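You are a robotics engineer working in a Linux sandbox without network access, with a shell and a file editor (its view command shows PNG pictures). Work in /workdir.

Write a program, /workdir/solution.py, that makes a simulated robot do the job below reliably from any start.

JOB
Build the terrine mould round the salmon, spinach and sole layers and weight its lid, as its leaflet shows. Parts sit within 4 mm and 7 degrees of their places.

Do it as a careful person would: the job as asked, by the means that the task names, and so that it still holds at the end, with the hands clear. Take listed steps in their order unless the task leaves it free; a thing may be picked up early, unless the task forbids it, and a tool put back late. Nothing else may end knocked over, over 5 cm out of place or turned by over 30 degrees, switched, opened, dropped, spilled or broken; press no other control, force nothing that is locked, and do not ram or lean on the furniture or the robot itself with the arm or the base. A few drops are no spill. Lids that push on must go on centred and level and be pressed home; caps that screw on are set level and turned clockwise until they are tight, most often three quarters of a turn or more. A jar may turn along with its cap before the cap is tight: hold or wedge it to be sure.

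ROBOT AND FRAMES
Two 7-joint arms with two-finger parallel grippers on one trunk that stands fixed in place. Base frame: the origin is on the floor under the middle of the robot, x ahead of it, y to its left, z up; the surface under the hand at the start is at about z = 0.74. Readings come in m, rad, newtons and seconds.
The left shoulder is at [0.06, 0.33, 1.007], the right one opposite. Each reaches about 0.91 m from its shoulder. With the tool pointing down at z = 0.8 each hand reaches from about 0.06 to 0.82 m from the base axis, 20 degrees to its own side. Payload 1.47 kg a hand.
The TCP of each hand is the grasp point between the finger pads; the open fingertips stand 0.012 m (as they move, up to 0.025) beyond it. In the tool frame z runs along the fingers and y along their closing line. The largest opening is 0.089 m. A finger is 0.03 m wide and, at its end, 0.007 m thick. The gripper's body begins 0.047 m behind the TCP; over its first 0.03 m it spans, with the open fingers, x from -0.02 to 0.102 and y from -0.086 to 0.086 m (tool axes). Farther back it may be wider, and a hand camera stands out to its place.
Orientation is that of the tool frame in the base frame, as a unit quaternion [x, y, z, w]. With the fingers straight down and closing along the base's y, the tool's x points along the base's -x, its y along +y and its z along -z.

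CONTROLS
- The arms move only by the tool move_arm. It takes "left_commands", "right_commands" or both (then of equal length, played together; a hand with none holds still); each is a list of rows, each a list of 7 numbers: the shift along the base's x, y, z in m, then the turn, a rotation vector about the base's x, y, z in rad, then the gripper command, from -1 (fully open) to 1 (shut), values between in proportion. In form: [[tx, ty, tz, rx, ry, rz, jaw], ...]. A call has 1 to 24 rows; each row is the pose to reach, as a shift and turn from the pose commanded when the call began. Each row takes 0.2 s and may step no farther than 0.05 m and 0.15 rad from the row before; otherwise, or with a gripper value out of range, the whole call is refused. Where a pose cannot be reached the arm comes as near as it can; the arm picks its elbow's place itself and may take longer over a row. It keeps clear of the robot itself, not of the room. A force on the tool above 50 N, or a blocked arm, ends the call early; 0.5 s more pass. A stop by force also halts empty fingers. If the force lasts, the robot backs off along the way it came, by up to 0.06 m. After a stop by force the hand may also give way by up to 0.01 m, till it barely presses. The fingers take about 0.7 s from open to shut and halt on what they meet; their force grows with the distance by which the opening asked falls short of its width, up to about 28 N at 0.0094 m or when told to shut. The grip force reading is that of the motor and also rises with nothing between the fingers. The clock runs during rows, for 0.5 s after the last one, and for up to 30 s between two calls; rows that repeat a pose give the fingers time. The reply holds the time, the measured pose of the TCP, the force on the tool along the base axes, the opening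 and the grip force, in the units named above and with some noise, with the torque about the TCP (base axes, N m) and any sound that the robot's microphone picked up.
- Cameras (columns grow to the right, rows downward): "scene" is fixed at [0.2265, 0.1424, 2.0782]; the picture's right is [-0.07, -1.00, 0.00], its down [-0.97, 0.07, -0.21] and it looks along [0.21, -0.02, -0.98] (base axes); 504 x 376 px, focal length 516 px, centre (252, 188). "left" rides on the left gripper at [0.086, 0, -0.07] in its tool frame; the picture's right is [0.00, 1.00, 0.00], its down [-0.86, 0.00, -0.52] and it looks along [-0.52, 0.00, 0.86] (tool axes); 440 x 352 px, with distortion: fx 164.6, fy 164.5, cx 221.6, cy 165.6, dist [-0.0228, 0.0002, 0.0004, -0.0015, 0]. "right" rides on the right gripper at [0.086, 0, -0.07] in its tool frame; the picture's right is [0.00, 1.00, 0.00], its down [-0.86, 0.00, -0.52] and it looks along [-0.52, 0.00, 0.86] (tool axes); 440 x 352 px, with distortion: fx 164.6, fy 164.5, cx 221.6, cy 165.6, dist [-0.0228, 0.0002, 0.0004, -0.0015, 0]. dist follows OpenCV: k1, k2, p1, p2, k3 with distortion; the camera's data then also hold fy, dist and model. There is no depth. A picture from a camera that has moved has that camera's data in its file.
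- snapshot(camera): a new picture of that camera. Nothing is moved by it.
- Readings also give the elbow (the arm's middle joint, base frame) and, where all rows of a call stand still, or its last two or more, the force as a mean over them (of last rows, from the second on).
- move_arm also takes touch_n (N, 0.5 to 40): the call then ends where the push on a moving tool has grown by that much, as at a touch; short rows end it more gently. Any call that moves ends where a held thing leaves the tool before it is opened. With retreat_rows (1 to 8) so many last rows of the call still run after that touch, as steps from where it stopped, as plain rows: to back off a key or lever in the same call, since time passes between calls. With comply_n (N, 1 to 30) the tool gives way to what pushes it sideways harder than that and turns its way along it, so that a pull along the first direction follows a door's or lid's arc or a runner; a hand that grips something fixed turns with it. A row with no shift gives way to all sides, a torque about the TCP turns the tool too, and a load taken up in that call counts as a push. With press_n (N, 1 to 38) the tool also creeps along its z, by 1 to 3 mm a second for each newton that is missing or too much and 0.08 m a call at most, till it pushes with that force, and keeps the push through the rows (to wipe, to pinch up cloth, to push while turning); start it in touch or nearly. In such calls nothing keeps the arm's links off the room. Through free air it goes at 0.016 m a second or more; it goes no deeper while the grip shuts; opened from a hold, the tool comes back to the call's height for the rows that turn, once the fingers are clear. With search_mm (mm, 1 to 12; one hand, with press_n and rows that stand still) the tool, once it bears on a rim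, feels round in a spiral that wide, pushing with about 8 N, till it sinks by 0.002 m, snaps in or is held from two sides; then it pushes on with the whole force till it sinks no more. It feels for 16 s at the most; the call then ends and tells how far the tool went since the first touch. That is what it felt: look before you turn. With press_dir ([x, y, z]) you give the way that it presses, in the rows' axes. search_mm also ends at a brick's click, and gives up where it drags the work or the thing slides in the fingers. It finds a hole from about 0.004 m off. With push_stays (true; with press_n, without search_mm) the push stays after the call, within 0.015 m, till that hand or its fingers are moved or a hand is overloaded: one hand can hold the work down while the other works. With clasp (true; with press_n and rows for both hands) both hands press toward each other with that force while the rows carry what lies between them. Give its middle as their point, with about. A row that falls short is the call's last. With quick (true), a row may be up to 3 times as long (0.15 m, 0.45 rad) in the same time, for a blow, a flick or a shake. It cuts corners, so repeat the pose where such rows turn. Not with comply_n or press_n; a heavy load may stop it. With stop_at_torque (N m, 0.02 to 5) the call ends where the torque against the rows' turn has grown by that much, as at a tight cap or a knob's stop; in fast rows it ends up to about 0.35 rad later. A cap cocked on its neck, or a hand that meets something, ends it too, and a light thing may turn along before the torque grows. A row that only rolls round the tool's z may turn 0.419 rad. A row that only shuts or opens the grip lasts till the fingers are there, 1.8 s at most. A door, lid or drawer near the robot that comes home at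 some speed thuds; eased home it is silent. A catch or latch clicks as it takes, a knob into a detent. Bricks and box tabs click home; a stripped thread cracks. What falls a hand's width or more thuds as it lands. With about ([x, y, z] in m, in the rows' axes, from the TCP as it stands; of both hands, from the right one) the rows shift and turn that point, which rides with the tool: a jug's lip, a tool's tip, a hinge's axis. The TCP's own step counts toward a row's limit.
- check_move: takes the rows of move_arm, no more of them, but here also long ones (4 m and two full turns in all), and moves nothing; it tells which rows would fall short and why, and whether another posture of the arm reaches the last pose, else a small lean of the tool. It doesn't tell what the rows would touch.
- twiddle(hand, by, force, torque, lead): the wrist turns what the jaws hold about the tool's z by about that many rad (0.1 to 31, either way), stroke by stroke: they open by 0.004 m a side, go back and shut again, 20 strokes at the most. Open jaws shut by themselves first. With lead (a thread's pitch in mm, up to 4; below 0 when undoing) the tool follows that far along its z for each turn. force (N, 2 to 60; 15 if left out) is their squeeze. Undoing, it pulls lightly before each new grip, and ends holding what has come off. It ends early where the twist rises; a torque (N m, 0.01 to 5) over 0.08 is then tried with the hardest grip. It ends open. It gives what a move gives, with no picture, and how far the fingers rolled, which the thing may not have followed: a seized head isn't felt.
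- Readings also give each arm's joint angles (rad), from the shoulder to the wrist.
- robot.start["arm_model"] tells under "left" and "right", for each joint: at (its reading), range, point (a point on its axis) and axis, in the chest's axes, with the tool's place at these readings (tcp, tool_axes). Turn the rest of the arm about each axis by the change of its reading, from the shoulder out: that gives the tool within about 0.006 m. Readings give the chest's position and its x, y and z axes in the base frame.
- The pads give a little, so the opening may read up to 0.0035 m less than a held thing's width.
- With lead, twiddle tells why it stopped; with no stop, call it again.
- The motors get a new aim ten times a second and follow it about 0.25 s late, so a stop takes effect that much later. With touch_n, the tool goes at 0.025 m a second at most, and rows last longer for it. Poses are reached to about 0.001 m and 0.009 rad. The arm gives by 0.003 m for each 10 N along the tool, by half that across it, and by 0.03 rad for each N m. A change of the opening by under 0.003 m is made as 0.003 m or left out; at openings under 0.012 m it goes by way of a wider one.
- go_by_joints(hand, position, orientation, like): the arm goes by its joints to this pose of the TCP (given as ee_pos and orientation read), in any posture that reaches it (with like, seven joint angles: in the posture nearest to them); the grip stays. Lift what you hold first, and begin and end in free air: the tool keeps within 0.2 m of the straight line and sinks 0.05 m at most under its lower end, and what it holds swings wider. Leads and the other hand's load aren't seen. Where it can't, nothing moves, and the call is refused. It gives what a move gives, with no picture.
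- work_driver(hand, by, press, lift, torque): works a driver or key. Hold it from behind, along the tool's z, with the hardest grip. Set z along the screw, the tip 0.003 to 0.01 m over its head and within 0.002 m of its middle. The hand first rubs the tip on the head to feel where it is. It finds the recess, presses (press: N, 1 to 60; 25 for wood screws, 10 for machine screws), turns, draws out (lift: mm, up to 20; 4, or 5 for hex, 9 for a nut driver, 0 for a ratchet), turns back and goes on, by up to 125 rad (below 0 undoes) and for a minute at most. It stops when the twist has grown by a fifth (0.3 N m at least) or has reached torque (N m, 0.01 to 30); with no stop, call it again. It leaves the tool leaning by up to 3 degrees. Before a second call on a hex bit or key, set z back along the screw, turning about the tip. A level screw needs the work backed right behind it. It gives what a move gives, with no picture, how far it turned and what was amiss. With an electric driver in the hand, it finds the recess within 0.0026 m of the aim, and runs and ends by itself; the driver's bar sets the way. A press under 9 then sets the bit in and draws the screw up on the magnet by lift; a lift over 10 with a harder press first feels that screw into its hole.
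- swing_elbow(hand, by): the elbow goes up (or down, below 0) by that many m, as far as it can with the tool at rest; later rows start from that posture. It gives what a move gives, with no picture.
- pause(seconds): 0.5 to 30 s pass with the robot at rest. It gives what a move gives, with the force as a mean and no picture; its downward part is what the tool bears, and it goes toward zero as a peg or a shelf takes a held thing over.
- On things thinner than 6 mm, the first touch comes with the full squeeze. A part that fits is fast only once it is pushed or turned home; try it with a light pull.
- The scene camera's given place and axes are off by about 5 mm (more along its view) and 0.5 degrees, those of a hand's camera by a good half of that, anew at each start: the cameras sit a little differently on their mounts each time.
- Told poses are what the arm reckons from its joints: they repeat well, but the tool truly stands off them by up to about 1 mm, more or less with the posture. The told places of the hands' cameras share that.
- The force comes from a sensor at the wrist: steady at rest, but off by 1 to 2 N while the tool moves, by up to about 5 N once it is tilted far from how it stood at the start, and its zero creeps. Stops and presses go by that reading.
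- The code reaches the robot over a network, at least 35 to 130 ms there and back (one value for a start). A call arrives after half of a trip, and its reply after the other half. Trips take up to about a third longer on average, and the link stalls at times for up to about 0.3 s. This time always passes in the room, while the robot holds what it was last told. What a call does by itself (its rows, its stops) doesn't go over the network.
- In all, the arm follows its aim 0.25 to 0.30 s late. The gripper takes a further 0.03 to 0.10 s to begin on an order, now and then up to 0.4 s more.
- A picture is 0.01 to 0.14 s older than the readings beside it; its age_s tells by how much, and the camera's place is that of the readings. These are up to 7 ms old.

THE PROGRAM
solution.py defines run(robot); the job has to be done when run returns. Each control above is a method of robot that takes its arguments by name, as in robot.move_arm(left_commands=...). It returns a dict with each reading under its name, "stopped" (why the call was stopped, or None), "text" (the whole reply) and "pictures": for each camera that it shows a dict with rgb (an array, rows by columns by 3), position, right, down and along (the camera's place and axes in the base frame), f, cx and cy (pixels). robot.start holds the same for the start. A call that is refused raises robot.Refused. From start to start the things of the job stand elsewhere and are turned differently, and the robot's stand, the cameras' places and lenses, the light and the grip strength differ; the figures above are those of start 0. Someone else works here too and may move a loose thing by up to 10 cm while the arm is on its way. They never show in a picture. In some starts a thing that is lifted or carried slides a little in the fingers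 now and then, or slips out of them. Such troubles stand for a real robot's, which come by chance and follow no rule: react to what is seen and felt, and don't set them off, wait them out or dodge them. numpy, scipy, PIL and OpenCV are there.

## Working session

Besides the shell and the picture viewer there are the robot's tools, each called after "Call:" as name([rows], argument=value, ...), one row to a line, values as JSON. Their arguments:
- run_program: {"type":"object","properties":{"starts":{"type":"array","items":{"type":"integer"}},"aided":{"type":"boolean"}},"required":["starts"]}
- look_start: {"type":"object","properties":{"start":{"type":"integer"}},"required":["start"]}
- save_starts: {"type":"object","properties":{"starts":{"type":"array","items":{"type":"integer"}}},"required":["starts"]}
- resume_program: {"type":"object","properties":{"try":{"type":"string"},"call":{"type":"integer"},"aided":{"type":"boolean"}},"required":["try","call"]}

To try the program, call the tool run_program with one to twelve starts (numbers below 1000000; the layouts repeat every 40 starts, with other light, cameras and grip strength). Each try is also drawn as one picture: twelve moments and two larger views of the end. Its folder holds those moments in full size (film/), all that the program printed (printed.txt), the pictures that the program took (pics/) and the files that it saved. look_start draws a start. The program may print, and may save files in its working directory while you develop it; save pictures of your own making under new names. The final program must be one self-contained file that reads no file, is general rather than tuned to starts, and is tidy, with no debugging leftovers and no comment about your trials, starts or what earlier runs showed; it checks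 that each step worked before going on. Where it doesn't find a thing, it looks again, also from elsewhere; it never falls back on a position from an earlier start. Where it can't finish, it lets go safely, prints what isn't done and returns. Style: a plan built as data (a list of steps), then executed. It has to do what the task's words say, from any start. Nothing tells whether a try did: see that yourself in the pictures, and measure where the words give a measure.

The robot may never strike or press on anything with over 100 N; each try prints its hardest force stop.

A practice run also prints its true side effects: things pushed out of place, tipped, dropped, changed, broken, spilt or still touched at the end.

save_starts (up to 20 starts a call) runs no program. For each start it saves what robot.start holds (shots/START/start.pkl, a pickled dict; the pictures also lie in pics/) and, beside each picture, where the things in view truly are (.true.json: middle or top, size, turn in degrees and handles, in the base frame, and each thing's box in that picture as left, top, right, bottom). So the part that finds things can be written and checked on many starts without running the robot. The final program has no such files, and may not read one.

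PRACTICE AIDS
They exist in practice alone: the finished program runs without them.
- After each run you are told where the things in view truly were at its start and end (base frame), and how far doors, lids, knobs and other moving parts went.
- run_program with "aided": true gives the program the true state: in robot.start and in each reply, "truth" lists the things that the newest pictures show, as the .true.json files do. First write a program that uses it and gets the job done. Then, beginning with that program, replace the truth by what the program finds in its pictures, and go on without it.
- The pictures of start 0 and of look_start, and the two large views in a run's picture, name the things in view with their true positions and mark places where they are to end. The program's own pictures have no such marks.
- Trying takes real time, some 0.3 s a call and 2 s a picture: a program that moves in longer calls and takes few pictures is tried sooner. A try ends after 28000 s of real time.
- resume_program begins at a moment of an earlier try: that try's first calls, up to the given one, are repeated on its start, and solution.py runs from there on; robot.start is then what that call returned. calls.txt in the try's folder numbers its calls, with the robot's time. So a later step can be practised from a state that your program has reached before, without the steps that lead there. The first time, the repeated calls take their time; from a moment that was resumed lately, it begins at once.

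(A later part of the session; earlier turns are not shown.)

```bash
cd /workdir && grep '^cpu' runs/025_*/log.txt; cat src/e_grips.py
```

```text
runs/025_start103/log.txt:cpu 132 rss 439
runs/025_start104/log.txt:cpu 125 rss 535
runs/025_start105/log.txt:cpu 129 rss 562
runs/025_start120/log.txt:cpu 139 rss 417
runs/025_start121/log.txt:cpu 126 rss 613
runs/025_start130/log.txt:cpu 130 rss 487
runs/025_start131/log.txt:cpu 128 rss 635
runs/025_start99/log.txt:cpu 186 rss 442

# ---------------------------------------------------------------- choosing a grip

MEETING = (430, 0, 985)   # where one hand passes a part to the other


@dataclass(eq=False)
class Thing:
    kind: Kind
    pose: np.ndarray
    place: np.ndarray = None   # where it belongs on the base, once it is there
    disturbed: bool = False
    evidence: float = 0.45     # the share of its edges that a picture has to show; less once a doubt proved idle
    barred: tuple = ()         # the closing lines with which the hand met something on its way to it

    @property
    def shape(self):
        return self.kind.shape.at(self.pose)


@dataclass(eq=False)
class Grip:
    cost: float
    arm: Arm
    hold: Hold
    tool: np.ndarray            # the tool's pose on the part
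    flip: np.ndarray = None     # the part's turn on its place
    origin: np.ndarray = None   # the tool's pose for putting the part back, while it holds on
    opening: float = 0.0        # as the fingers shut on the part

    def taking(self, pose, out=0.0):
        """The tool's pose for taking the part at that pose, or so far out from it."""
        face = self.hold.face
        return pose @ face @ frame(turn=(self.hold.lean, 0, 0)) @ level(z=out) @ inverse(face) @ self.tool

    def coming(self):
        """The open hand, in the part's frame."""
        return hand(self.hold.width + self.hold.room).at(self.tool)

    def part(self):
        return self.arm.pose @ inverse(self.tool)


@functools.cache
def hand(opening):
    """The whole gripper with its camera and the wrist, in the tool frame."""
    return fingers(min(opening, WIDEST)) + HAND_BODY


def tool_on(hold, flipped, tilt):
    """The tool's pose on the part, leaning about the closing line, with the pads' bearing centred on the faces."""
    turn = level(yaw=math.pi * flipped) @ frame(turn=(0, tilt, 0)) @ DOWN
    pad = np.array(list(itertools.product(np.linspace(-15, 15, 31), [0], fingertip(hold.width) - np.arange(30))))
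    pad = apply(turn, pad)
    height = -hold.depth - pad[:, 2].min()
    return hold.face @ level(-pad[pad[:, 2] + height < 0, 0].mean(), 0, height) @ turn


def reach_cost(arm, pose, lift):
    slack = min(arm.slack(pose), arm.slack(raised(pose, lift)))
    if slack < 3 or not 0.35 < arm.roll(pose) < 2 * math.pi - 0.35 or pose[2, 2] > -0.55:
        return math.inf
    return max(25 - slack, 0) / 8 + 4 * math.acos(-max(pose[2, 2], -1)) ** 1.5


def corners_of(shape):
    return np.vstack([solid[2] for solid in shape.solids])


def nearness_cost(gripper, obstacle):
    finger_gap, body_gap = (min(part.distance(obstacle.places).min(), obstacle.distance(corners_of(part)).min())
                            for part in (Shape(gripper.solids[:-2]), Shape(gripper.solids[-2:])))
    return math.inf if finger_gap < 0.8 or body_gap < 3 else max(5 - finger_gap, 0) / 3 + max(15 - body_gap, 0) / 4


def crowding_cost(gripper, pose, things):
    """Grows as the gripper nears the counter, the things on it, or the leaflet that leans behind them."""
    gripper = gripper.at(pose)
    if corners_of(gripper)[:, 2].min() < TABLE + 0.5:
        return math.inf
    near = [thing.shape for thing in things if np.linalg.norm(thing.pose[:2, 3] - pose[:2, 3]) < 300]
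    back = max([pose[0, 3]] + [thing.pose[0, 3] for thing in things if abs(thing.pose[1, 3] - pose[1, 3]) < 150])
    beyond = (corners_of(Shape(gripper.solids[-2:])) - (back, 0, TABLE)) @ (1, 0, -0.7)
    return (nearness_cost(gripper, union(near)) if near else 0) + (max(beyond.max() + 25, 0) / 30) ** 2


def grips(arms, thing, others, seat=None, lift=0.0, handed=False):
    """Yields, best first, the grips that bring the thing down on the seat from that height.

    They take it as it lies, unless it is handed to them. Without a seat they are the grips for handing it over.
    """
    kind, queue, known, used = thing.kind, [], {}, set()
    flips = [level(yaw=2 * math.pi * k / kind.turns) for k in range(kind.turns)]
    for hold, flipped, tilt in itertools.product(kind.rescues if seat is None else kind.holds, (0, 1), np.radians(np.arange(-55, 56, 5))):
        if hold.lean if handed else (thing.pose @ hold.face)[2, 2] < 0.5:
            continue
        tool = tool_on(hold, flipped, tilt)
        if hand(hold.width + hold.room).distance(apply(inverse(tool), kind.shape.places)).min() < 2:
            continue
        for arm in arms:
            cost = hold.cost + (0 if handed else reach_cost(arm, Grip(0, arm, hold, tool).taking(thing.pose), 50))
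            for flip in (flips[:1] if seat is None else flips) if cost < math.inf else ():
                more = 20 * abs(tilt) if seat is None else reach_cost(arm, seat @ flip @ tool, lift)
                queue.append((cost + more, len(queue), False, Grip(cost + more, arm, hold, tool, flip)))

    def crowding(opening, pose):
        key = (opening, pose.round(2).tobytes())
        return known[key] if key in known else known.setdefault(key, crowding_cost(hand(opening), pose, others))

    heapq.heapify(queue)
    while queue and queue[0][0] < math.inf:
        _, number, checked, grip = heapq.heappop(queue)
        if id(grip.tool) in used:
            continue
        if checked:
            used.add(id(grip.tool))
            yield grip
        else:
            hold = grip.hold
            if not handed:
                pose = grip.taking(thing.pose)
                grip.cost += crowding(hold.width + hold.room, pose) + sum(3 for line in thing.barred if line @ pose[:3, 1] > 0.85)
            if seat is not None and grip.cost < math.inf:
                grip.cost += crowding(hold.width + 12, raised(seat @ grip.flip, hold.short) @ grip.tool)
            heapq.heappush(queue, (grip.cost, number, True, grip))


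def hand_overs(one, other, thing, others, seat, lift):
    """Yields grips for the one hand to take the thing and for the other to bring it to the seat."""
    takers = []
    for giver in itertools.islice(grips([one], thing, others), 60):
        takers = takers or list(itertools.islice(grips([other], thing, others, seat, lift, handed=True), 250))
        giving = giver.coming()
        for taker in takers:
            nearness = nearness_cost(taker.coming(), giving)
            if nearness < math.inf:
                yield [giver, replace(taker, cost=taker.cost + nearness)]
                break


def choose_grips(arms, thing, others, seat, lift):
    """The grip that takes the thing to the seat; else a giver's and a taker's; else none."""
    for grip in grips(arms, thing, others, seat, lift):
        return [grip]
    pairs = [both for one, other in itertools.permutations(arms)
             for both in itertools.islice(hand_overs(one, other, thing, others, seat, lift), 6)]
    return min(pairs, key=effort, default=[])


def effort(chosen):
    return sum(grip.cost + 30 for grip in chosen) if chosen else 1e3


def meeting(giver, taker):
    """The part's pose in the air, with each hand coming from its own side and from above."""
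    one, two = giver.tool[:3, 2], taker.tool[:3, 2]
    axes = [unit(two - one) * giver.arm.side, unit(one + two + 0.2 * taker.tool[:3, 0] * (one @ two < -0.9))]
    turn = frame(turn=Rotation.align_vectors([(0, 1, 0), (0, 0, -1)], axes, weights=(10, 1))[0].as_rotvec())
    return frame(MEETING) @ turn @ frame(-(giver.tool + taker.tool)[:3, 3] / 2)
```

```bash
cd /workdir && head -c 29000 src/f_job.py
```

```text
# ---------------------------------------------------------------- the job

COUNTER = (240, 880, -460, 500)
SURVEY = ((380, 220, 0.5, 0.0), (550, 200, 0.5, 0.0), (660, 150, math.pi, 0.4))   # x, y to the arm's side, roll, lean
NUDGES = ((0, 0), (0, 0), (0.7, 0), (-0.7, 0), (0, 0.7), (0, -0.7), (1.5, 0), (-1.5, 0), (0, 1.4), (0, -1.4))


def half_turns(pose):
    return round(heading(pose) / math.pi) * math.pi


def square(centre, half):
    return centre[0] - half, centre[0] + half, centre[1] - half, centre[1] + half


def resting_spread(thing, shift):
    """How far a thing may be from where it was seen. A clamp, or a thing that was disturbed, may rest askew on something."""
    kind = thing.kind
    height, tilt = (2.5, 0.06) if kind is CLAMP else (1.0, 0.03) if thing.disturbed else (0.4, 0.003)
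    unturned = kind is WEIGHT and thing.pose[2, 2] > 0.9
    return shift, shift, height, tilt, tilt, 1e-4 if unturned else shift / np.ptp(kind.shape.places[:, 0]) * 2


def rests(kind, heights, tilt=(0, 0, 0)):
    """The ways in which a thing may lie at these heights, as poses over the origin."""
    poses = [frame(turn=tilt) @ frame(turn=(fall, 0, 0)) @ frame(-kind.shape.middle) for fall in (0, *kind.falls)]
    return [raised(pose, height - apply(pose, kind.shape.places)[:, 2].min()) for pose in poses for height in heights]


def plausibility(places, others):
    """Falls from 1 as a thing sinks into the counter or into others, or, lying flat, borrows their edges."""
    heights = places[:, 2]
    free = others.distance(places[heights > heights.mean()]) > (5 if np.ptp(heights) < 10 else 0.5)
    return free.mean() / (1 + 0.1 * max(TABLE - 0.5 - heights.min(), 0))


def misfit(thing, seat):
    """How far the thing is from the seat: along the seat's x, y and z, and its turn."""
    error = inverse(seat) @ thing.pose
    yaw = 0.0 if thing.kind is WEIGHT else wrapped(heading(error), math.pi)
    return np.array([*error[:3, 3], math.hypot(yaw, math.acos(min(error[2, 2], 1)))])


class Job:
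    def __init__(self, robot):
        self.arms = [Arm(robot, name) for name in ("left", "right")]
        self.things = []
        self.base = None

    def every(self, kind):
        return [thing for thing in self.things if thing.kind is kind]

    def besides(self, *things):
        return [other for other in self.things if other not in things]

    def screen(self, *things):
        """What may hide these things."""
        return union(other.shape for other in self.besides(*things) if other.kind not in (RACK, TRAY))

    def built(self):
        return [thing for thing in self.things if thing.place is not None]

    def mould(self):
        return union(thing.shape for thing in self.built())

    def nearest(self, spot):
        return min(self.arms, key=lambda arm: np.linalg.norm(spot - arm.shoulder))

    def use(self, arm):
        for other in self.arms:
            if other is not arm:
                other.park()

    # ------------------------------------------------------------ finding things

    def survey(self):
        views = []
        for arm in self.arms:
            self.use(arm)
            for x, y, roll, lean in SURVEY:
                arm.travel(arm.over(x, y * arm.side, 985, roll, lean))
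                views.append(arm.look())
        return views

    def look_around(self, arm, spot, height):
        self.use(arm)
        arm.set_opening(WIDEST)
        views = []
        for roll in (0.6, 2.4, 4.2):
            pose = arm.over(*spot[:2], height, roll) @ level(-20, 45)
            pose = level(*unit(arm.wrist(pose)[:2]) * min(arm.slack(pose) - 35, 0)) @ pose
            (arm.move if views else arm.travel)(pose)
            views.append(arm.look())
        return views

    def locate(self, thing, views, area, ways):
        """The best match for the thing in the area, starting from these ways of lying: how good it is, and its pose."""
        kind, screen, best = thing.kind, self.screen(thing), (0.0, thing.pose)
        guesses = [guess for rest in ways for guess in itertools.islice(search(kind, rest, views, area, screen), 3)]
        for count, (score, guess) in enumerate(sorted(guesses, key=lambda guess: -guess[0])):
            if count >= (10 if thing.disturbed else 4) and best[0] > 0.45:
                break
            starts = [(guess, 5 if kind is LONG_WALL else 3, 0.0)] if abs(guess[2, :3]).max() > 0.999 else []
            if thing.disturbed:
                starts.append((fit(kind.shape, guess, views, screen, (4, 4, 4, 0.13, 0.13, 0.06))[0], 2, 0.025))
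            for pose, shift, doubt in starts:
                pose, share = fit(kind.shape, pose, views, screen, resting_spread(replace(thing, pose=pose), shift))
                merit = share * score ** 0.25 * plausibility(apply(pose, kind.shape.places), screen) - doubt
                best = max(best, (merit, pose), key=lambda match: match[0])
                LOG('  candidate', count, kind.name, apply(pose, kind.shape.middle), 'tilt %.0f' % np.degrees(np.arccos(min(pose[2, 2], 1))), doubt, round(score, 2), round(share, 2), round(merit, 2))  # DEV
        LOG('locate', kind.name, apply(best[1], kind.shape.middle), 'tilt %.0f' % np.degrees(np.arccos(min(best[1][2, 2], 1))), round(np.degrees(heading(best[1]))), round(best[0], 2))  # DEV
        return best

    def calibrate(self, arm, survey):
        """Corrects where the camera sits on the hand, from pictures of the base."""
        views = self.look_around(arm, self.base.pose[:3, 3], 885) + [view for view in survey if view.arm is arm]
        matches = []
        for shift in ((0, 0), (4, 0), (-4, 0), (0, 4), (0, -4)):
            arm.mount = CAMERA_MOUNT
            pose, share = fit(BASE.shape, self.base.pose @ level(*shift), views, Shape(), (5, 5, 0.3, 0.002, 0.002, 0.04),
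                              mount_spread=(2.5, 2.5, 4, 0.005, 0.005, 0.005))
            matches.append((pose, share, arm.mount))
        self.base.pose, share, arm.mount = max(matches, key=lambda match: match[1])
        LOG('calibrate', arm.name, self.base.pose[:3, 3], round(share, 2), (inverse(CAMERA_MOUNT) @ arm.mount)[:3, 3], turn_of(inverse(CAMERA_MOUNT) @ arm.mount) * 1e3)  # DEV
        return share > 0.55

    def take_stock(self):
        self.base = Thing(BASE, level(z=TABLE), level())
        self.things = [self.base]
        for _ in range(3):
            views = self.survey()
            _, self.base.pose = next(search(BASE, level(z=TABLE), views, COUNTER, Shape()))
            if all(self.calibrate(arm, views) for arm in self.arms[::-1]):
                break
        else:
            raise Trouble("the base was not found")
        for kind in (TRAY, SALMON, SPINACH, SOLE, RACK, CLAMP, CLAMP, WEIGHT, WEIGHT, LID):
            thing = Thing(kind, level(z=TABLE))
            area = square(self.every(TRAY)[0].pose[:2, 3], 110) if kind in LAYERS else COUNTER
            _, thing.pose = self.locate(thing, views, area, rests(kind, [kind.foot]))
            self.things.append(thing)
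            if kind is RACK:
                self.find_walls(thing, views)

    def find_walls(self, rack, views):
        """The rack looks much the same from each side; the walls that stand in it tell how it is turned."""
        loaded = RACK.shape + union(wall.shape.at(slot) for wall, slot in RACK_SLOTS)
        rack.pose, _ = best_fit(loaded, [rack.pose @ level(yaw=k * SQUARE) for k in range(4)], views, self.screen(rack),
                                resting_spread(rack, 3))
        LOG('rack', rack.pose[:3, 3], round(np.degrees(heading(rack.pose))), _)  # DEV
        self.things += [Thing(wall, rack.pose @ slot) for wall, slot in RACK_SLOTS]

    def find_near(self, thing, pose):
        kind, spot = thing.kind, apply(pose, thing.kind.shape.middle)
        heights = {TABLE, TABLE + 9, TABLE + 18, kind.foot, self.mould().places[:, 2].max()}
        heights |= {TABLE + step.places[0][2, 3] for step in PLAN if step.kind is kind}
        askew = [rest for tilt in ((0.3, 0, 0), (0, 0.3, 0)) for rest in rests(kind, [TABLE, TABLE + 9], tilt)]
        views = self.look_around(self.nearest(spot), spot, HIGH)
        return self.locate(thing, views, square(spot, 130), rests(kind, heights) + askew)

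    def find_again(self, thing, widely):
        """Looks round the place where the thing was last known and, if that leaves doubt, over the whole counter."""
        thing.disturbed = True
        score, pose = self.find_near(thing, thing.pose)
        if widely or score < 0.42:
            _, guess = self.locate(thing, self.survey(), COUNTER, rests(thing.kind, [TABLE]))
            far = self.find_near(thing, guess)
            score, pose = far if far[0] > score + 0.1 else (score, pose)
        if score < 0.3:
            raise Trouble(f"the {thing.kind.name} was not found")
        thing.evidence = 0.33 if np.linalg.norm((pose - thing.pose)[:3, 3]) < 4 else 0.45
        thing.pose = raised(pose, max(TABLE - apply(pose, thing.kind.shape.places)[:, 2].min(), 0))

    def find_mould(self):
        """Makes sure where the base stands, with all that is built on it."""
        spot = self.base.pose[:3, 3]
        views = self.look_around(self.nearest(spot), spot, HIGH)
        with contextlib.suppress(Trouble):
            return self.sight_mould(views, 3)
        kind = Kind("mould", self.mould().at(inverse(self.base.pose)), ANY_COLOUR)
        for _, pose in itertools.islice(search(kind, level(z=TABLE), views, square(spot, 140), Shape()), 4):
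            with contextlib.suppress(Trouble):
                return self.sight_mould(views, 3, pose @ level(yaw=half_turns(inverse(pose) @ self.base.pose)))
        raise Trouble("the mould was not found")

    def sight(self, thing, views, spread):
        """Corrects a loose thing's pose from near pictures, of which the last has to show it."""
        kind, screen = thing.kind, self.screen(thing)
        pose, share = fit(kind.shape, thing.pose, views, screen, spread)
        if not views[1:]:   # the sides of a long thing match even where its ends do not
            along = best_fit(kind.shape, [thing.pose @ level(shift) for shift in (-22, -11, 11, 22)], views, screen, spread)
            pose = along[0] if along[1] > max(share + 0.15, 0.85) else pose
        _, share = fit(kind.shape, pose, views[-1:], screen, resting_spread(thing, 0.3))
        LOG('sight', kind.name, pose[:3, 3], pose[:3, 3] - thing.pose[:3, 3], turn_of(pose @ inverse(thing.pose)) * 1e3, round(share, 2))  # DEV
        if share < thing.evidence - (0.07 if views[1:] else 0):
            raise Trouble(f"the {kind.name} is not where it was")
        thing.pose = pose

    def sight_mould(self, views, shift, guess=None):
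        """Corrects the pose of the base with all that is built on it."""
        before = self.base.pose
        guess = level(*before[:2, 3], TABLE, heading(before)) if guess is None else guess
        pose, share = fit(self.mould().at(inverse(before)), guess, views, self.screen(*self.built()),
                          (shift, shift, 0.6, 0.002, 0.002, shift / 150))
        LOG('mould', pose[:3, 3], (inverse(before) @ pose)[:3, 3], turn_of(inverse(before) @ pose) * 1e3, round(share, 2))  # DEV
        if share < 0.4:
            raise Trouble("the mould is not where it was")
        for thing in self.built():
            thing.pose = pose @ inverse(before) @ thing.pose

    def sight_load(self, thing, grip, view):
        """Where the thing is, which may have slid down in the fingers. Returns by how much."""
        shape, pose = thing.kind.held or thing.kind.shape, view.tool @ inverse(grip.tool)
        drops = np.arange(-3, grip.hold.depth, 0.5)
        scores = slide_scores(shape, pose, view, self.screen(thing), drops)
        slide = drops[np.argmax(scores + 0.06 * (abs(drops) < 1))]
        LOG('load', thing.kind.name, slide, '%.2f/%.2f' % (scores.max(), scores[abs(drops - slide) > 2.5].max()))  # DEV
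        slide = slide if slide > 1.2 else 0.0
        thing.pose = raised(pose, -slide)
        return slide

    # ------------------------------------------------------------ handling things

    def choose(self, step):
        """The next part of the step, its place and its grips, such that the other part can follow."""
        loose = [thing for thing in self.every(step.kind) if thing.place is None]
        free = [place for place in step.places if not any(thing.place is place for thing in self.things)]
        lift = max(step.entries, default=0) + 14
        moves = list(itertools.product(loose, free))
        astray = [(thing, place) for thing, place in moves if np.linalg.norm(misfit(thing, self.base.pose @ place)[:2]) < 20]
        plans = [astray[:1]] if astray else [zip(loose, places) for places in itertools.permutations(free)]
        plans = [[(thing, place, choose_grips(self.arms, thing, self.besides(thing), self.base.pose @ place, lift))
                  for thing, place in plan] for plan in plans]
        plan = min(plans, key=lambda moves: sum(effort(chosen) for _, _, chosen in moves))
        thing, place, chosen = min(plan, key=lambda move: effort(move[2]))
        if not chosen:
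            raise Defeat(f"no grip takes the {step.kind.name} to its place")
        for grip in chosen: LOG('\nCHOOSE', thing.kind.name, thing.pose[:3, 3], place[:3, 3], grip.arm.name, 'cost %.1f' % grip.cost, 'tilt %.0f' % np.degrees(np.arcsin((inverse(grip.hold.face) @ grip.tool)[2, 0])), 'depth', grip.hold.depth, 'lean', grip.hold.lean, 'at', grip.hold.face[:3, 3])  # DEV
        return thing, place, chosen

    def clear_height(self, load, start, goal, ignored=()):
        """How high the TCP has to be for the load, given in the tool frame, to pass over what lies between two poses."""
        way = np.linspace(start[:2, 3], goal[:2, 3], 20)
        places = union(other.shape for other in self.besides(*ignored)).places
        passed = np.linalg.norm(places[:, None, :2] - way, axis=2).min(1) < 125
        hang = max((pose[2, 3] - apply(pose, load.places)[:, 2]).max() for pose in (start, goal))
        return places[passed, 2].max(initial=TABLE) + hang + 24

    def pick(self, thing, grip):
        """Looks at the thing from above, and takes it."""
        arm = grip.arm
        self.use(arm)
        arm.set_opening(grip.hold.width + grip.hold.room)
        tool = grip.taking(thing.pose)
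        aside = (thing.shape.middle - (tool @ CAMERA_MOUNT)[:3, 3])[:2]
        overhead = level(*unit(aside) * np.clip(np.linalg.norm(aside) - 30, 0, 60)) @ tool
        overhead = arm.across(thing.pose, tool[2, 3]) if thing.kind in LAYERS else overhead
        height = max(self.clear_height(hand(arm.asked), tool, overhead) - tool[2, 3], 60)
        arm.travel(arm.within_reach(raised(overhead, height)))
        view = arm.look()
        self.sight(thing, [view], resting_spread(thing, 4))
        arm.move(raised(grip.taking(thing.pose), height))
        self.take(thing, grip, view)

    def take(self, thing, grip, view):
        """Looks at the thing again from close by, and shuts the fingers on it."""
        arm, hold = grip.arm, grip.hold
        arm.move(grip.taking(thing.pose, hold.depth + 6), 15)
        self.sight(thing, [view, arm.look()], resting_spread(thing, 0.6))
        touched = arm.move(grip.taking(thing.pose, 3), 3, touch=3)
        if touched or not hold.feel and arm.move(grip.taking(thing.pose), 1.5, touch=3):
            thing.barred += (arm.pose[:3, 1],)
            raise Trouble(f"the hand met something beside the {thing.kind.name}")
        if hold.feel and arm.move(grip.taking(thing.pose, -6), 0.6, touch=1.5):
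            arm.lift(fingertip(hold.width) - fingertip(arm.opening), 1.5)
        arm.set_opening(hold.squeeze)
        thing.disturbed, grip.origin, grip.opening = True, arm.aimed, arm.opening
        self.check_hold(thing, grip)
        slip = inverse(arm.look().tool @ inverse(grip.tool) @ hold.face) @ thing.pose @ hold.face
        LOG('slip', slip[:3, 3], turn_of(slip) * 1e3, 'w %.1f/%.1f' % (arm.opening, arm.squeeze))  # DEV
        grip.tool = hold.face @ inverse(frame(slip[:3, 3] * (1, 0, 1), turn_of(slip) * (0, 1, 0))) @ inverse(hold.face) @ grip.tool

    def hand_over(self, thing, giver, taker, place):
        """The taker gets the thing out of the giver's fingers, and brings it upright."""
        spot, upright = thing.shape.middle, self.base.pose @ place @ taker.flip
        giver.arm.lift(20, 7)
        self.check_hold(thing, giver)
        helper = Thing(Kind("hand", hand(giver.hold.width), ANY_COLOUR), meeting(giver, taker) @ giver.tool)
        self.things.append(helper)
        try:
            giver.arm.travel(helper.pose)
            self.check_hold(thing, giver)
            helper.pose, thing.pose = giver.arm.pose, giver.part()
            taker.arm.set_opening(taker.hold.width + taker.hold.room)
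            taker.arm.travel(taker.taking(thing.pose, 70))
            view = taker.arm.look()
            self.sight(thing, [view], (2.5, 2.5, 2.5, 0.07, 0.07, 0.07))
            self.take(thing, taker, view)
        except Trouble:
            self.let_go(taker)
            taker.arm.park()
            giver.arm.travel(raised(giver.origin, 150))
            raise
        finally:
            self.things.remove(helper)
        self.let_go(giver)
        giver.arm.park()
        taker.origin = level(*spot[:2], TABLE, heading(upright)) @ taker.tool
        taker.arm.travel(raised(upright @ taker.tool, 150))
        taker.opening = taker.arm.opening

    def check_hold(self, thing, grip):
        if abs(grip.arm.opening - grip.hold.width + 0.8) > 2.5 or grip.arm.squeeze < 1.5:
            raise Trouble(f"the {thing.kind.name} is not in the fingers")
        if grip.arm.opening < 0.92 * grip.opening:
            raise Trouble(f"the {thing.kind.name} has slid to the fingertips")

    def carry(self, thing, grip, goal):
        """Takes the thing over what is on its way, and down to the goal."""
        arm = grip.arm
        load = hand(arm.opening) + thing.kind.shape.at(inverse(grip.tool))
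        height = max(self.clear_height(load, arm.pose, goal, [thing]), goal[2, 3], arm.pose[2, 3] + 25)
        arm.lift(20, 7)
        self.check_hold(thing, grip)
        arm.rise(height)
        arm.move(raised(goal, height - goal[2, 3]), 30)
        if height > goal[2, 3] + 2:
            arm.move(goal, 15)
        self.check_hold(thing, grip)

    def aim(self, thing, grip, step, place, shift):
        """From one picture of both: the seat on the mould, and how far the held thing has slid."""
        view = grip.arm.look()
        slide = self.sight_load(thing, grip, view)
        self.sight_mould([view], shift)
        mouth, strays = np.array([0, 0, max(step.entries, default=0.0)]), []
        for guide in self.every(step.guides):
            guide.pose, share = fit(guide.kind.shape, guide.pose, [view], self.screen(guide), (0.5, 0.5, 0.2, 0.002, 0.002, 0.003))
            flip = level(yaw=half_turns(inverse(self.base.pose @ guide.place) @ guide.pose))
            strays.append(apply(guide.pose @ flip @ inverse(guide.place) @ place, mouth) - apply(self.base.pose @ place, mouth))
            LOG('guide', misfit(guide, self.base.pose @ guide.place) * (1, 1, 1, 1e3), round(share, 2))  # DEV
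        stray = np.mean(strays, axis=0)[:2] if strays else (0, 0)
        base = level(*self.base.pose[:3, 3], heading(self.base.pose))
        return level(*stray) @ base @ place, slide

    def insert(self, thing, grip, step, place):
        """Brings the held thing down through each narrow opening till it stands on its seat."""
        arm, entries = grip.arm, step.entries or (0,)

        def lower(height, stride, offset, touch=2.5):
            touched = arm.move(seat @ raised(offset, height + slide) @ grip.flip @ grip.tool, stride, touch)
            self.check_hold(thing, grip)
            return touched

        def reached():
            return (inverse(seat) @ grip.part())[2, 3] - slide

        self.carry(thing, grip, raised(self.base.pose @ place @ grip.flip @ grip.tool, entries[0] + 24))
        seat, slide = self.aim(thing, grip, step, place, 3)
        for entry, following in zip(entries, entries[1:] + (None,)):
            for nudge in NUDGES:
                offset = level(*nudge) @ (step.sidle[0] if following else level())
                lower(entry + 6, 4, offset)
                seat, slide = self.aim(thing, grip, step, place, 1)
                touched = lower(entry + 3, 1.5, offset)
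                touched = touched or entry and lower(entry - 3.5, 0.7, offset)
                touched = touched or following and lower(following + 6, 3, offset)
                LOG('entry', entry, nudge, touched, 'height %.1f' % reached())  # DEV
                if not touched or not entry or reached() < 2:
                    break
                arm.lift(5, 2.5)
            else:
                raise Trouble(f"the {thing.kind.name} does not go in")
            if following and step.sidle[1:]:
                seat, slide = self.aim(thing, grip, step, place, 1)
                for offset in step.sidle[1:]:
                    lower(following + 6, 0.7, offset, touch=6)
        floor = max(grip.hold.short - slide, -3) if grip.hold.short else -3
        touched = touched or reached() > max(floor, 0) + 4 and lower(max(floor, 0) + 3, 3, offset, touch=4)
        touched = touched or lower(floor, 0.7, offset, touch=1.5)
        LOG('seat', touched, 'height %.1f' % reached())  # DEV
        if reached() + slide > grip.hold.depth + 3:
            raise Trouble(f"the {thing.kind.name} sticks")
        thing.pose = raised(grip.part(), -slide)

    def let_go(self, grip):
        arm, grip.origin = grip.arm, None
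        arm.set_opening(max(grip.hold.width + 12, arm.asked))
        out = (grip.part() @ grip.hold.face)[:3, 2]
        arm.move(level(*out * 25) @ arm.aimed, 8)
        arm.move(level(*out * 35) @ arm.aimed, 20)

    def back_off(self, thing, grip):
        """Puts the thing back if it is still held, and takes the hand away."""
        if grip.origin is not None:
            grip.opening = 0.0
            with contextlib.suppress(Trouble):
                self.check_hold(thing, grip)
                if np.linalg.norm((grip.arm.pose - grip.origin)[:2, 3]) > 3:
                    self.carry(thing, grip, raised(grip.origin, 40))
                grip.arm.move(grip.origin, 1.5, touch=2.5)
            thing.pose = grip.part()
        self.let_go(grip)

    def measure(self, thing, place, views):
        """Sets the pose of a thing that was let go over its place. Returns the share of its edges that are seen."""
        kind, screen = thing.kind, self.screen(thing)
        pose, drops = level(*thing.pose[:2, 3], TABLE + place[2, 3], heading(thing.pose)), np.arange(-26, 1.0)
        scores = sum(slide_scores(kind.shape, pose, view, screen, drops) for view in views)
        spread = (1.5, 1.5, 0.6, 0.03 if kind is LONG_WALL else 0.006, 0.006, 1e-4 if kind is WEIGHT else 0.02)
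        thing.pose, share = best_fit(kind.shape, [raised(pose, -drop) for drop in {0, drops[scores.argmax()]}], views, screen, spread)
        LOG('INSPECT', thing.kind.name, round(share, 2), misfit(thing, self.base.pose @ place) * (1, 1, 1, 1e3), 'top %.1f' % apply(inverse(self.base.pose @ place) @ thing.pose, np.array([0, 0, 74]))[1] if kind is LONG_WALL else '', drops[scores.argmax()], '%.2f/%.2f' % (scores.max(), scores[abs(drops - drops[scores.argmax()]) > 2.5].max()))  # DEV
        return share

    def inspect(self, thing, arm, step, place):
        """Looks along and across the mould to see that the thing sits in its place, and its fellow still does."""
        views = [arm.look()]
        height = max(self.clear_height(hand(arm.opening), arm.pose, arm.across(self.base.pose, HIGH)), TABLE + 130)
        arm.rise(height)
        arm.move(arm.across(self.base.pose, height))
        views.append(arm.look())
        self.sight_mould(views, 1)
        fellows = [(other, other.place) for other in self.every(LONG_WALL) if step.kind is LONG_WALL and other.place is not None]
        for other, place in [(thing, place)] + fellows:
            if self.measure(other, place, views) < other.evidence:
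                raise Trouble(f"the {other.kind.name} is not seen in its place")
            other.place = place if all(abs(misfit(other, self.base.pose @ place)) < step.tolerance) else None

    def do(self, step):
        """Takes each part of the step to its place. After trouble it looks afresh and tries again."""
        missing, doubts = None, 0
        for _ in range(10):
            grip = None
            try:
                if missing:
                    self.find_mould()
                    self.find_again(missing, widely=doubts % 3 == 0)
                    missing = None
                thing, place, (grip, *takers) = self.choose(step)
                self.pick(thing, grip)
                for taker in takers:
                    self.hand_over(thing, grip, taker, place)
                    grip = taker
                self.insert(thing, grip, step, place)
                self.let_go(grip)
                self.inspect(thing, grip.arm, step, place)
            except Trouble as trouble:
                print("Once more:", trouble)
                LOG('TROUBLE', trouble)  # DEV
                doubts += 1
                if grip:
                    self.back_off(thing, grip)
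                    missing = thing if thing.place is None else None
            if all(other.place is not None for other in self.every(step.kind)):
                return
        raise Defeat(f"the {step.kind.name} does not get to its place")


def run(robot):
    job, left = Job(robot), list(PLAN)
    try:
        job.take_stock()
        while left:
            job.do(left[0])
            del left[0]
        print("The mould is built.")
    except (Trouble, Defeat, robot.Refused) as reason:
        print(f"Stopped, as {reason}. Not done:", ", ".join(step.kind.name for step in left))
    for arm in job.arms:
        with contextlib.suppress(Trouble, robot.Refused):
            arm.park()
```

```bash
cd /workdir && tail -c +29001 src/f_job.py; cat src/z_dev.py
```

```text
# ---- development only
import re, pickle as _pickle, traceback as _tb, time as _time
np.set_printoptions(precision=1, suppress=True, linewidth=250)
_log = None
def LOG(*a):
    global _log
    if _log is None: _log = open('log.txt', 'w')
    print(*a, file=_log, flush=True)
_views, _fits = [], []
_fit = fit
def fit(shape, pose, views, others, spread, mount_spread=None):
    before = [(v.arm.mount.copy(), None) for v in views]
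    r = _fit(shape, pose, views, others, spread, mount_spread)
    import sys
    _fits.append(dict(who=(sys._getframe(3) if sys._getframe(1).f_code.co_name=='<genexpr>' else sys._getframe(1)).f_code.co_name, shape=(shape.solids, shape.places.astype('f4'), shape.ways.astype('f4'), shape.roundings.astype('f4')), pose=pose, views=[v.id for v in views], arms=before, others=others.solids, spread=spread, mount_spread=mount_spread, result=r))
    return r
_look = Arm.look
def _look2(self):
    v = _look(self); v.id = len(_views)
    _views.append(dict(picture=v.lens, name=self.name, opening=self.opening, mount=self.mount))
    LOG('  look', v.id, 'fit#', len(_fits))
    return v
Arm.look = _look2
_run = run
def run(robot):
    t0 = _time.process_time()
    try:
        _run(robot)
    except Exception:
        LOG(_tb.format_exc()); print(_tb.format_exc()[-600:])
    import resource; LOG('cpu', round(_time.process_time() - t0), 'rss', resource.getrusage(0).ru_maxrss // 1024)
    _pickle.dump((_views, _fits), open('rec.pkl', 'wb'))
```

View /workdir/runs/025_start99/film.png

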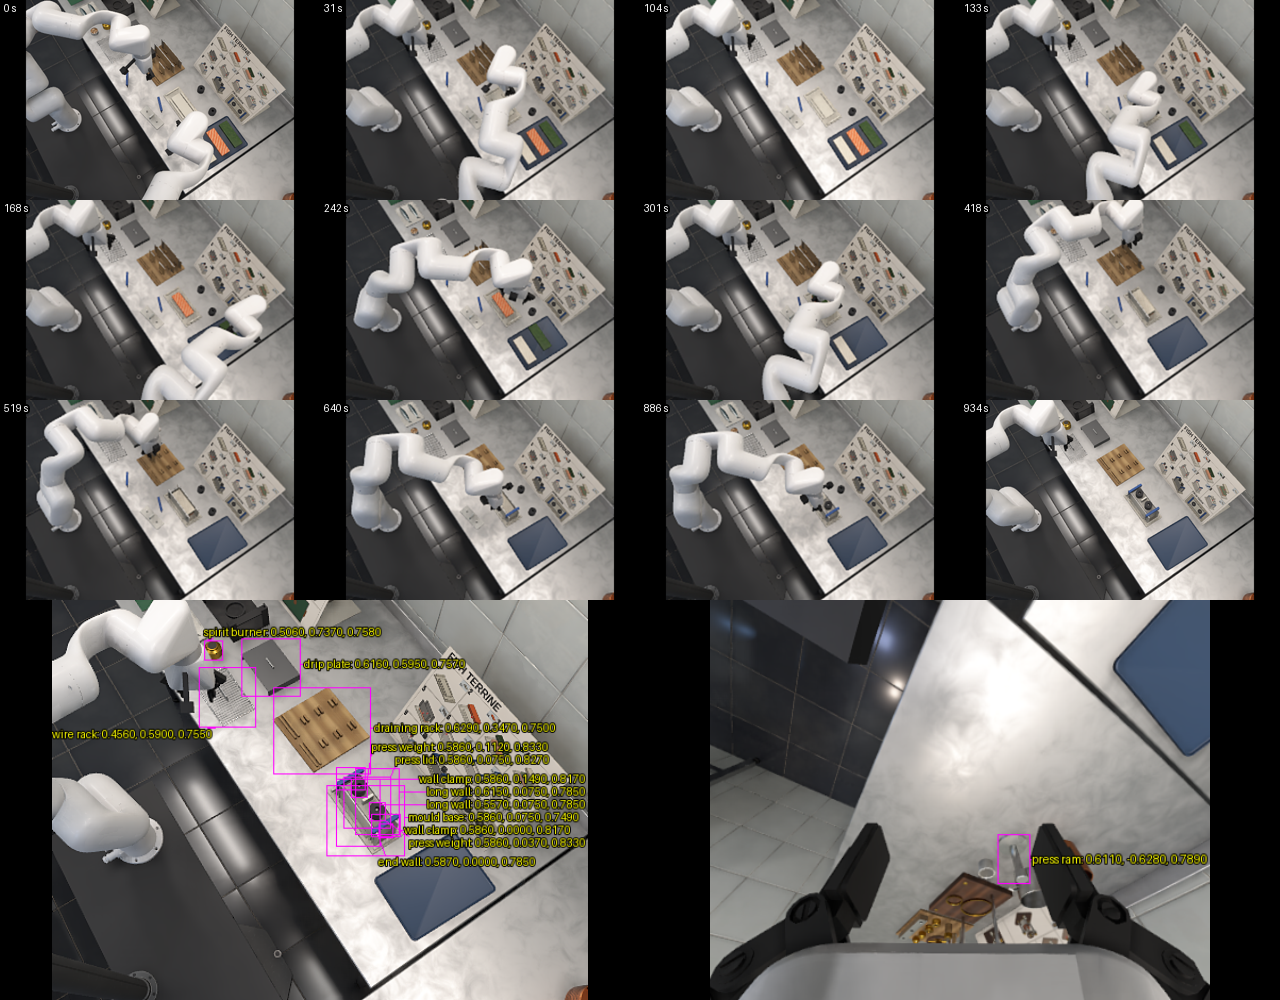

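```bash
cd /workdir && grep -E 'TROUBLE|INSPECT|CHOOSE|locate' runs/025_start99/log.txt | cut -c1-200
```

```text
locate tray [ 621.4 -175.2  744.2] tilt 0 87 0.42
locate salmon layer [ 621.4 -176.2  753.1] tilt 0 87 0.63
locate spinach layer [ 700.7 -179.9  752.7] tilt 0 87 0.56
locate sole layer [ 543.6 -172.8  753.1] tilt 0 87 0.67
locate rack [629.2 347.8 749.9] tilt 0 -88 0.46
locate clamp [490.7 142.9 757. ] tilt 1 69 0.69
locate clamp [423.  360.6 757.4] tilt 1 58 0.66
locate weight [720.8  97.7 755. ] tilt 0 15 0.69
locate weight [693.8 -36.  754.8] tilt 0 0 0.61
locate lid [420.3 110.1 758.9] tilt 0 100 0.6
CHOOSE salmon layer [ 621.4 -176.2  744.6] [ 0.  0. 18.] right cost 0.1 tilt 0 depth 14.5 lean 0.0 at [ 0.  0. 17.]
INSPECT salmon layer 0.85 [0.4 0.4 0.3 6.5]  0.0 1.41/1.02
CHOOSE spinach layer [ 700.7 -179.9  744.2] [ 0.  0. 35.] right cost 4.1 tilt 0 depth 14.5 lean 0.0 at [ 0.  0. 17.]
TROUBLE the right arm was stopped: stopped in row 3 (right hand): the held thing left the tool; the commanded pose is now the measured one
locate spinach layer [ 700.3 -180.   751.6] tilt 2 87 0.64
CHOOSE spinach layer [ 700.1 -180.1  743.1] [ 0.  0. 35.] right cost 4.8 tilt 5 depth 14.5 lean 0.0 at [ 0.  0. 17.]
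TROUBLE the spinach layer is not where it was
locate spinach layer [ 644.9 -162.3  753.1] tilt 2 87 0.77
CHOOSE spinach layer [ 645.1 -162.3  744.6] [ 0.  0. 35.] right cost 0.2 tilt 0 depth 14.5 lean 0.0 at [ 0.  0. 17.]
INSPECT spinach layer 0.71 [-0.  -0.4  0.1  4.9]  -1.0 1.52/0.87
CHOOSE sole layer [ 543.6 -172.8  744.6] [ 0.  0. 52.] right cost 0.0 tilt 0 depth 14.5 lean 0.0 at [ 0.  0. 17.]
INSPECT sole layer 0.63 [ 0.4 -0.5 -0.6  1.4]  0.0 1.00/0.66
CHOOSE long wall [653.1 348.8 747.7] [ 0.  29.1  8. ] left cost 0.9 tilt 0 depth 17 lean 0.0 at [ 0.  0. 74.]
INSPECT long wall 0.75 [ 0.5 -0.3  0.7  4. ] top -0.5 0.0 1.36/0.71
CHOOSE long wall [701.1 350.5 747.6] [  0.  -29.1   8. ] left cost 1.3 tilt 0 depth 17 lean 0.0 at [ 0.  0. 74.]
INSPECT long wall 0.69 [ 0.4  0.1 -0.4  3.2] top 0.1 0.0 1.30/0.77
INSPECT long wall 0.65 [ 0.2  0.7 -0.1  8.8] top 0.1 -1.0 1.19/0.84
CHOOSE end wall [606.8 302.1 747.9] [74.5  0.   8. ] left cost 1.0 tilt 0 depth 23 lean 0.0 at [ 0.  0. 74.]
INSPECT end wall 0.79 [-1.   0.3  0.6  8.5]  -1.0 0.81/0.42
CHOOSE end wall [603.5 392.  747.8] [-74.5   0.    8. ] left cost 1.0 tilt 0 depth 23 lean 0.0 at [ 0.  0. 74.]
INSPECT end wall 0.98 [-0.7  0.3 -0.5  0.3]  0.0 0.98/0.65
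CHOOSE clamp [422.9 360.5 740.4] [74.5  0.  60. ] left cost 0.1 tilt 0 depth 21 lean 0 at [ 0.  0. 34.]
INSPECT clamp 0.83 [-0.  -0.3  0.1  2.6]  -1.0 1.23/0.67
CHOOSE clamp [490.9 142.8 740. ] [-74.5   0.   60. ] left cost 5.3 tilt -5 depth 14 lean 0 at [ 0.  0. 34.]
INSPECT clamp 0.91 [ 0.5  0.2 -0.3  1.7]  -1.0 1.36/0.53
CHOOSE lid [420.3 110.1 739.9] [ 0.  0. 69.] left cost 0.0 tilt 0 depth 24 lean 0.0 at [ 0.  0. 38.]
INSPECT lid 0.79 [ 0.3  0.  -0.4  4.5]  0.0 1.39/0.91
CHOOSE weight [693.8 -36.  739.8] [-37.5   0.   79. ] right cost 1.4 tilt 5 depth 23 lean 0.0 at [ 0.  0. 30.]
TROUBLE the right arm was stopped: stopped in row 4 (right hand): the held thing left the tool; the commanded pose is now the measured one
locate weight [669.2 122.2 756.3] tilt 5 0 0.41
locate weight [670.3 124.4 754.6] tilt 1 15 0.72
locate weight [670.2 124.7 754.1] tilt 1 15 0.56
CHOOSE weight [670.6 124.8 740.4] [-37.5   0.   79. ] left cost 1.5 tilt 0 depth 23 lean 0.0 at [ 0.  0. 30.]
INSPECT weight 0.64 [ 0.2 -0.1 -0.6  0.9]  0.0 1.00/0.74
CHOOSE weight [720.8  97.6 740. ] [37.5  0.  79. ] left cost 2.9 tilt 25 depth 23 lean 0.0 at [ 0.  0. 30.]
INSPECT weight 0.76 [-1.   0.2 -0.9  0.5]  -3.0 0.90/0.82
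```

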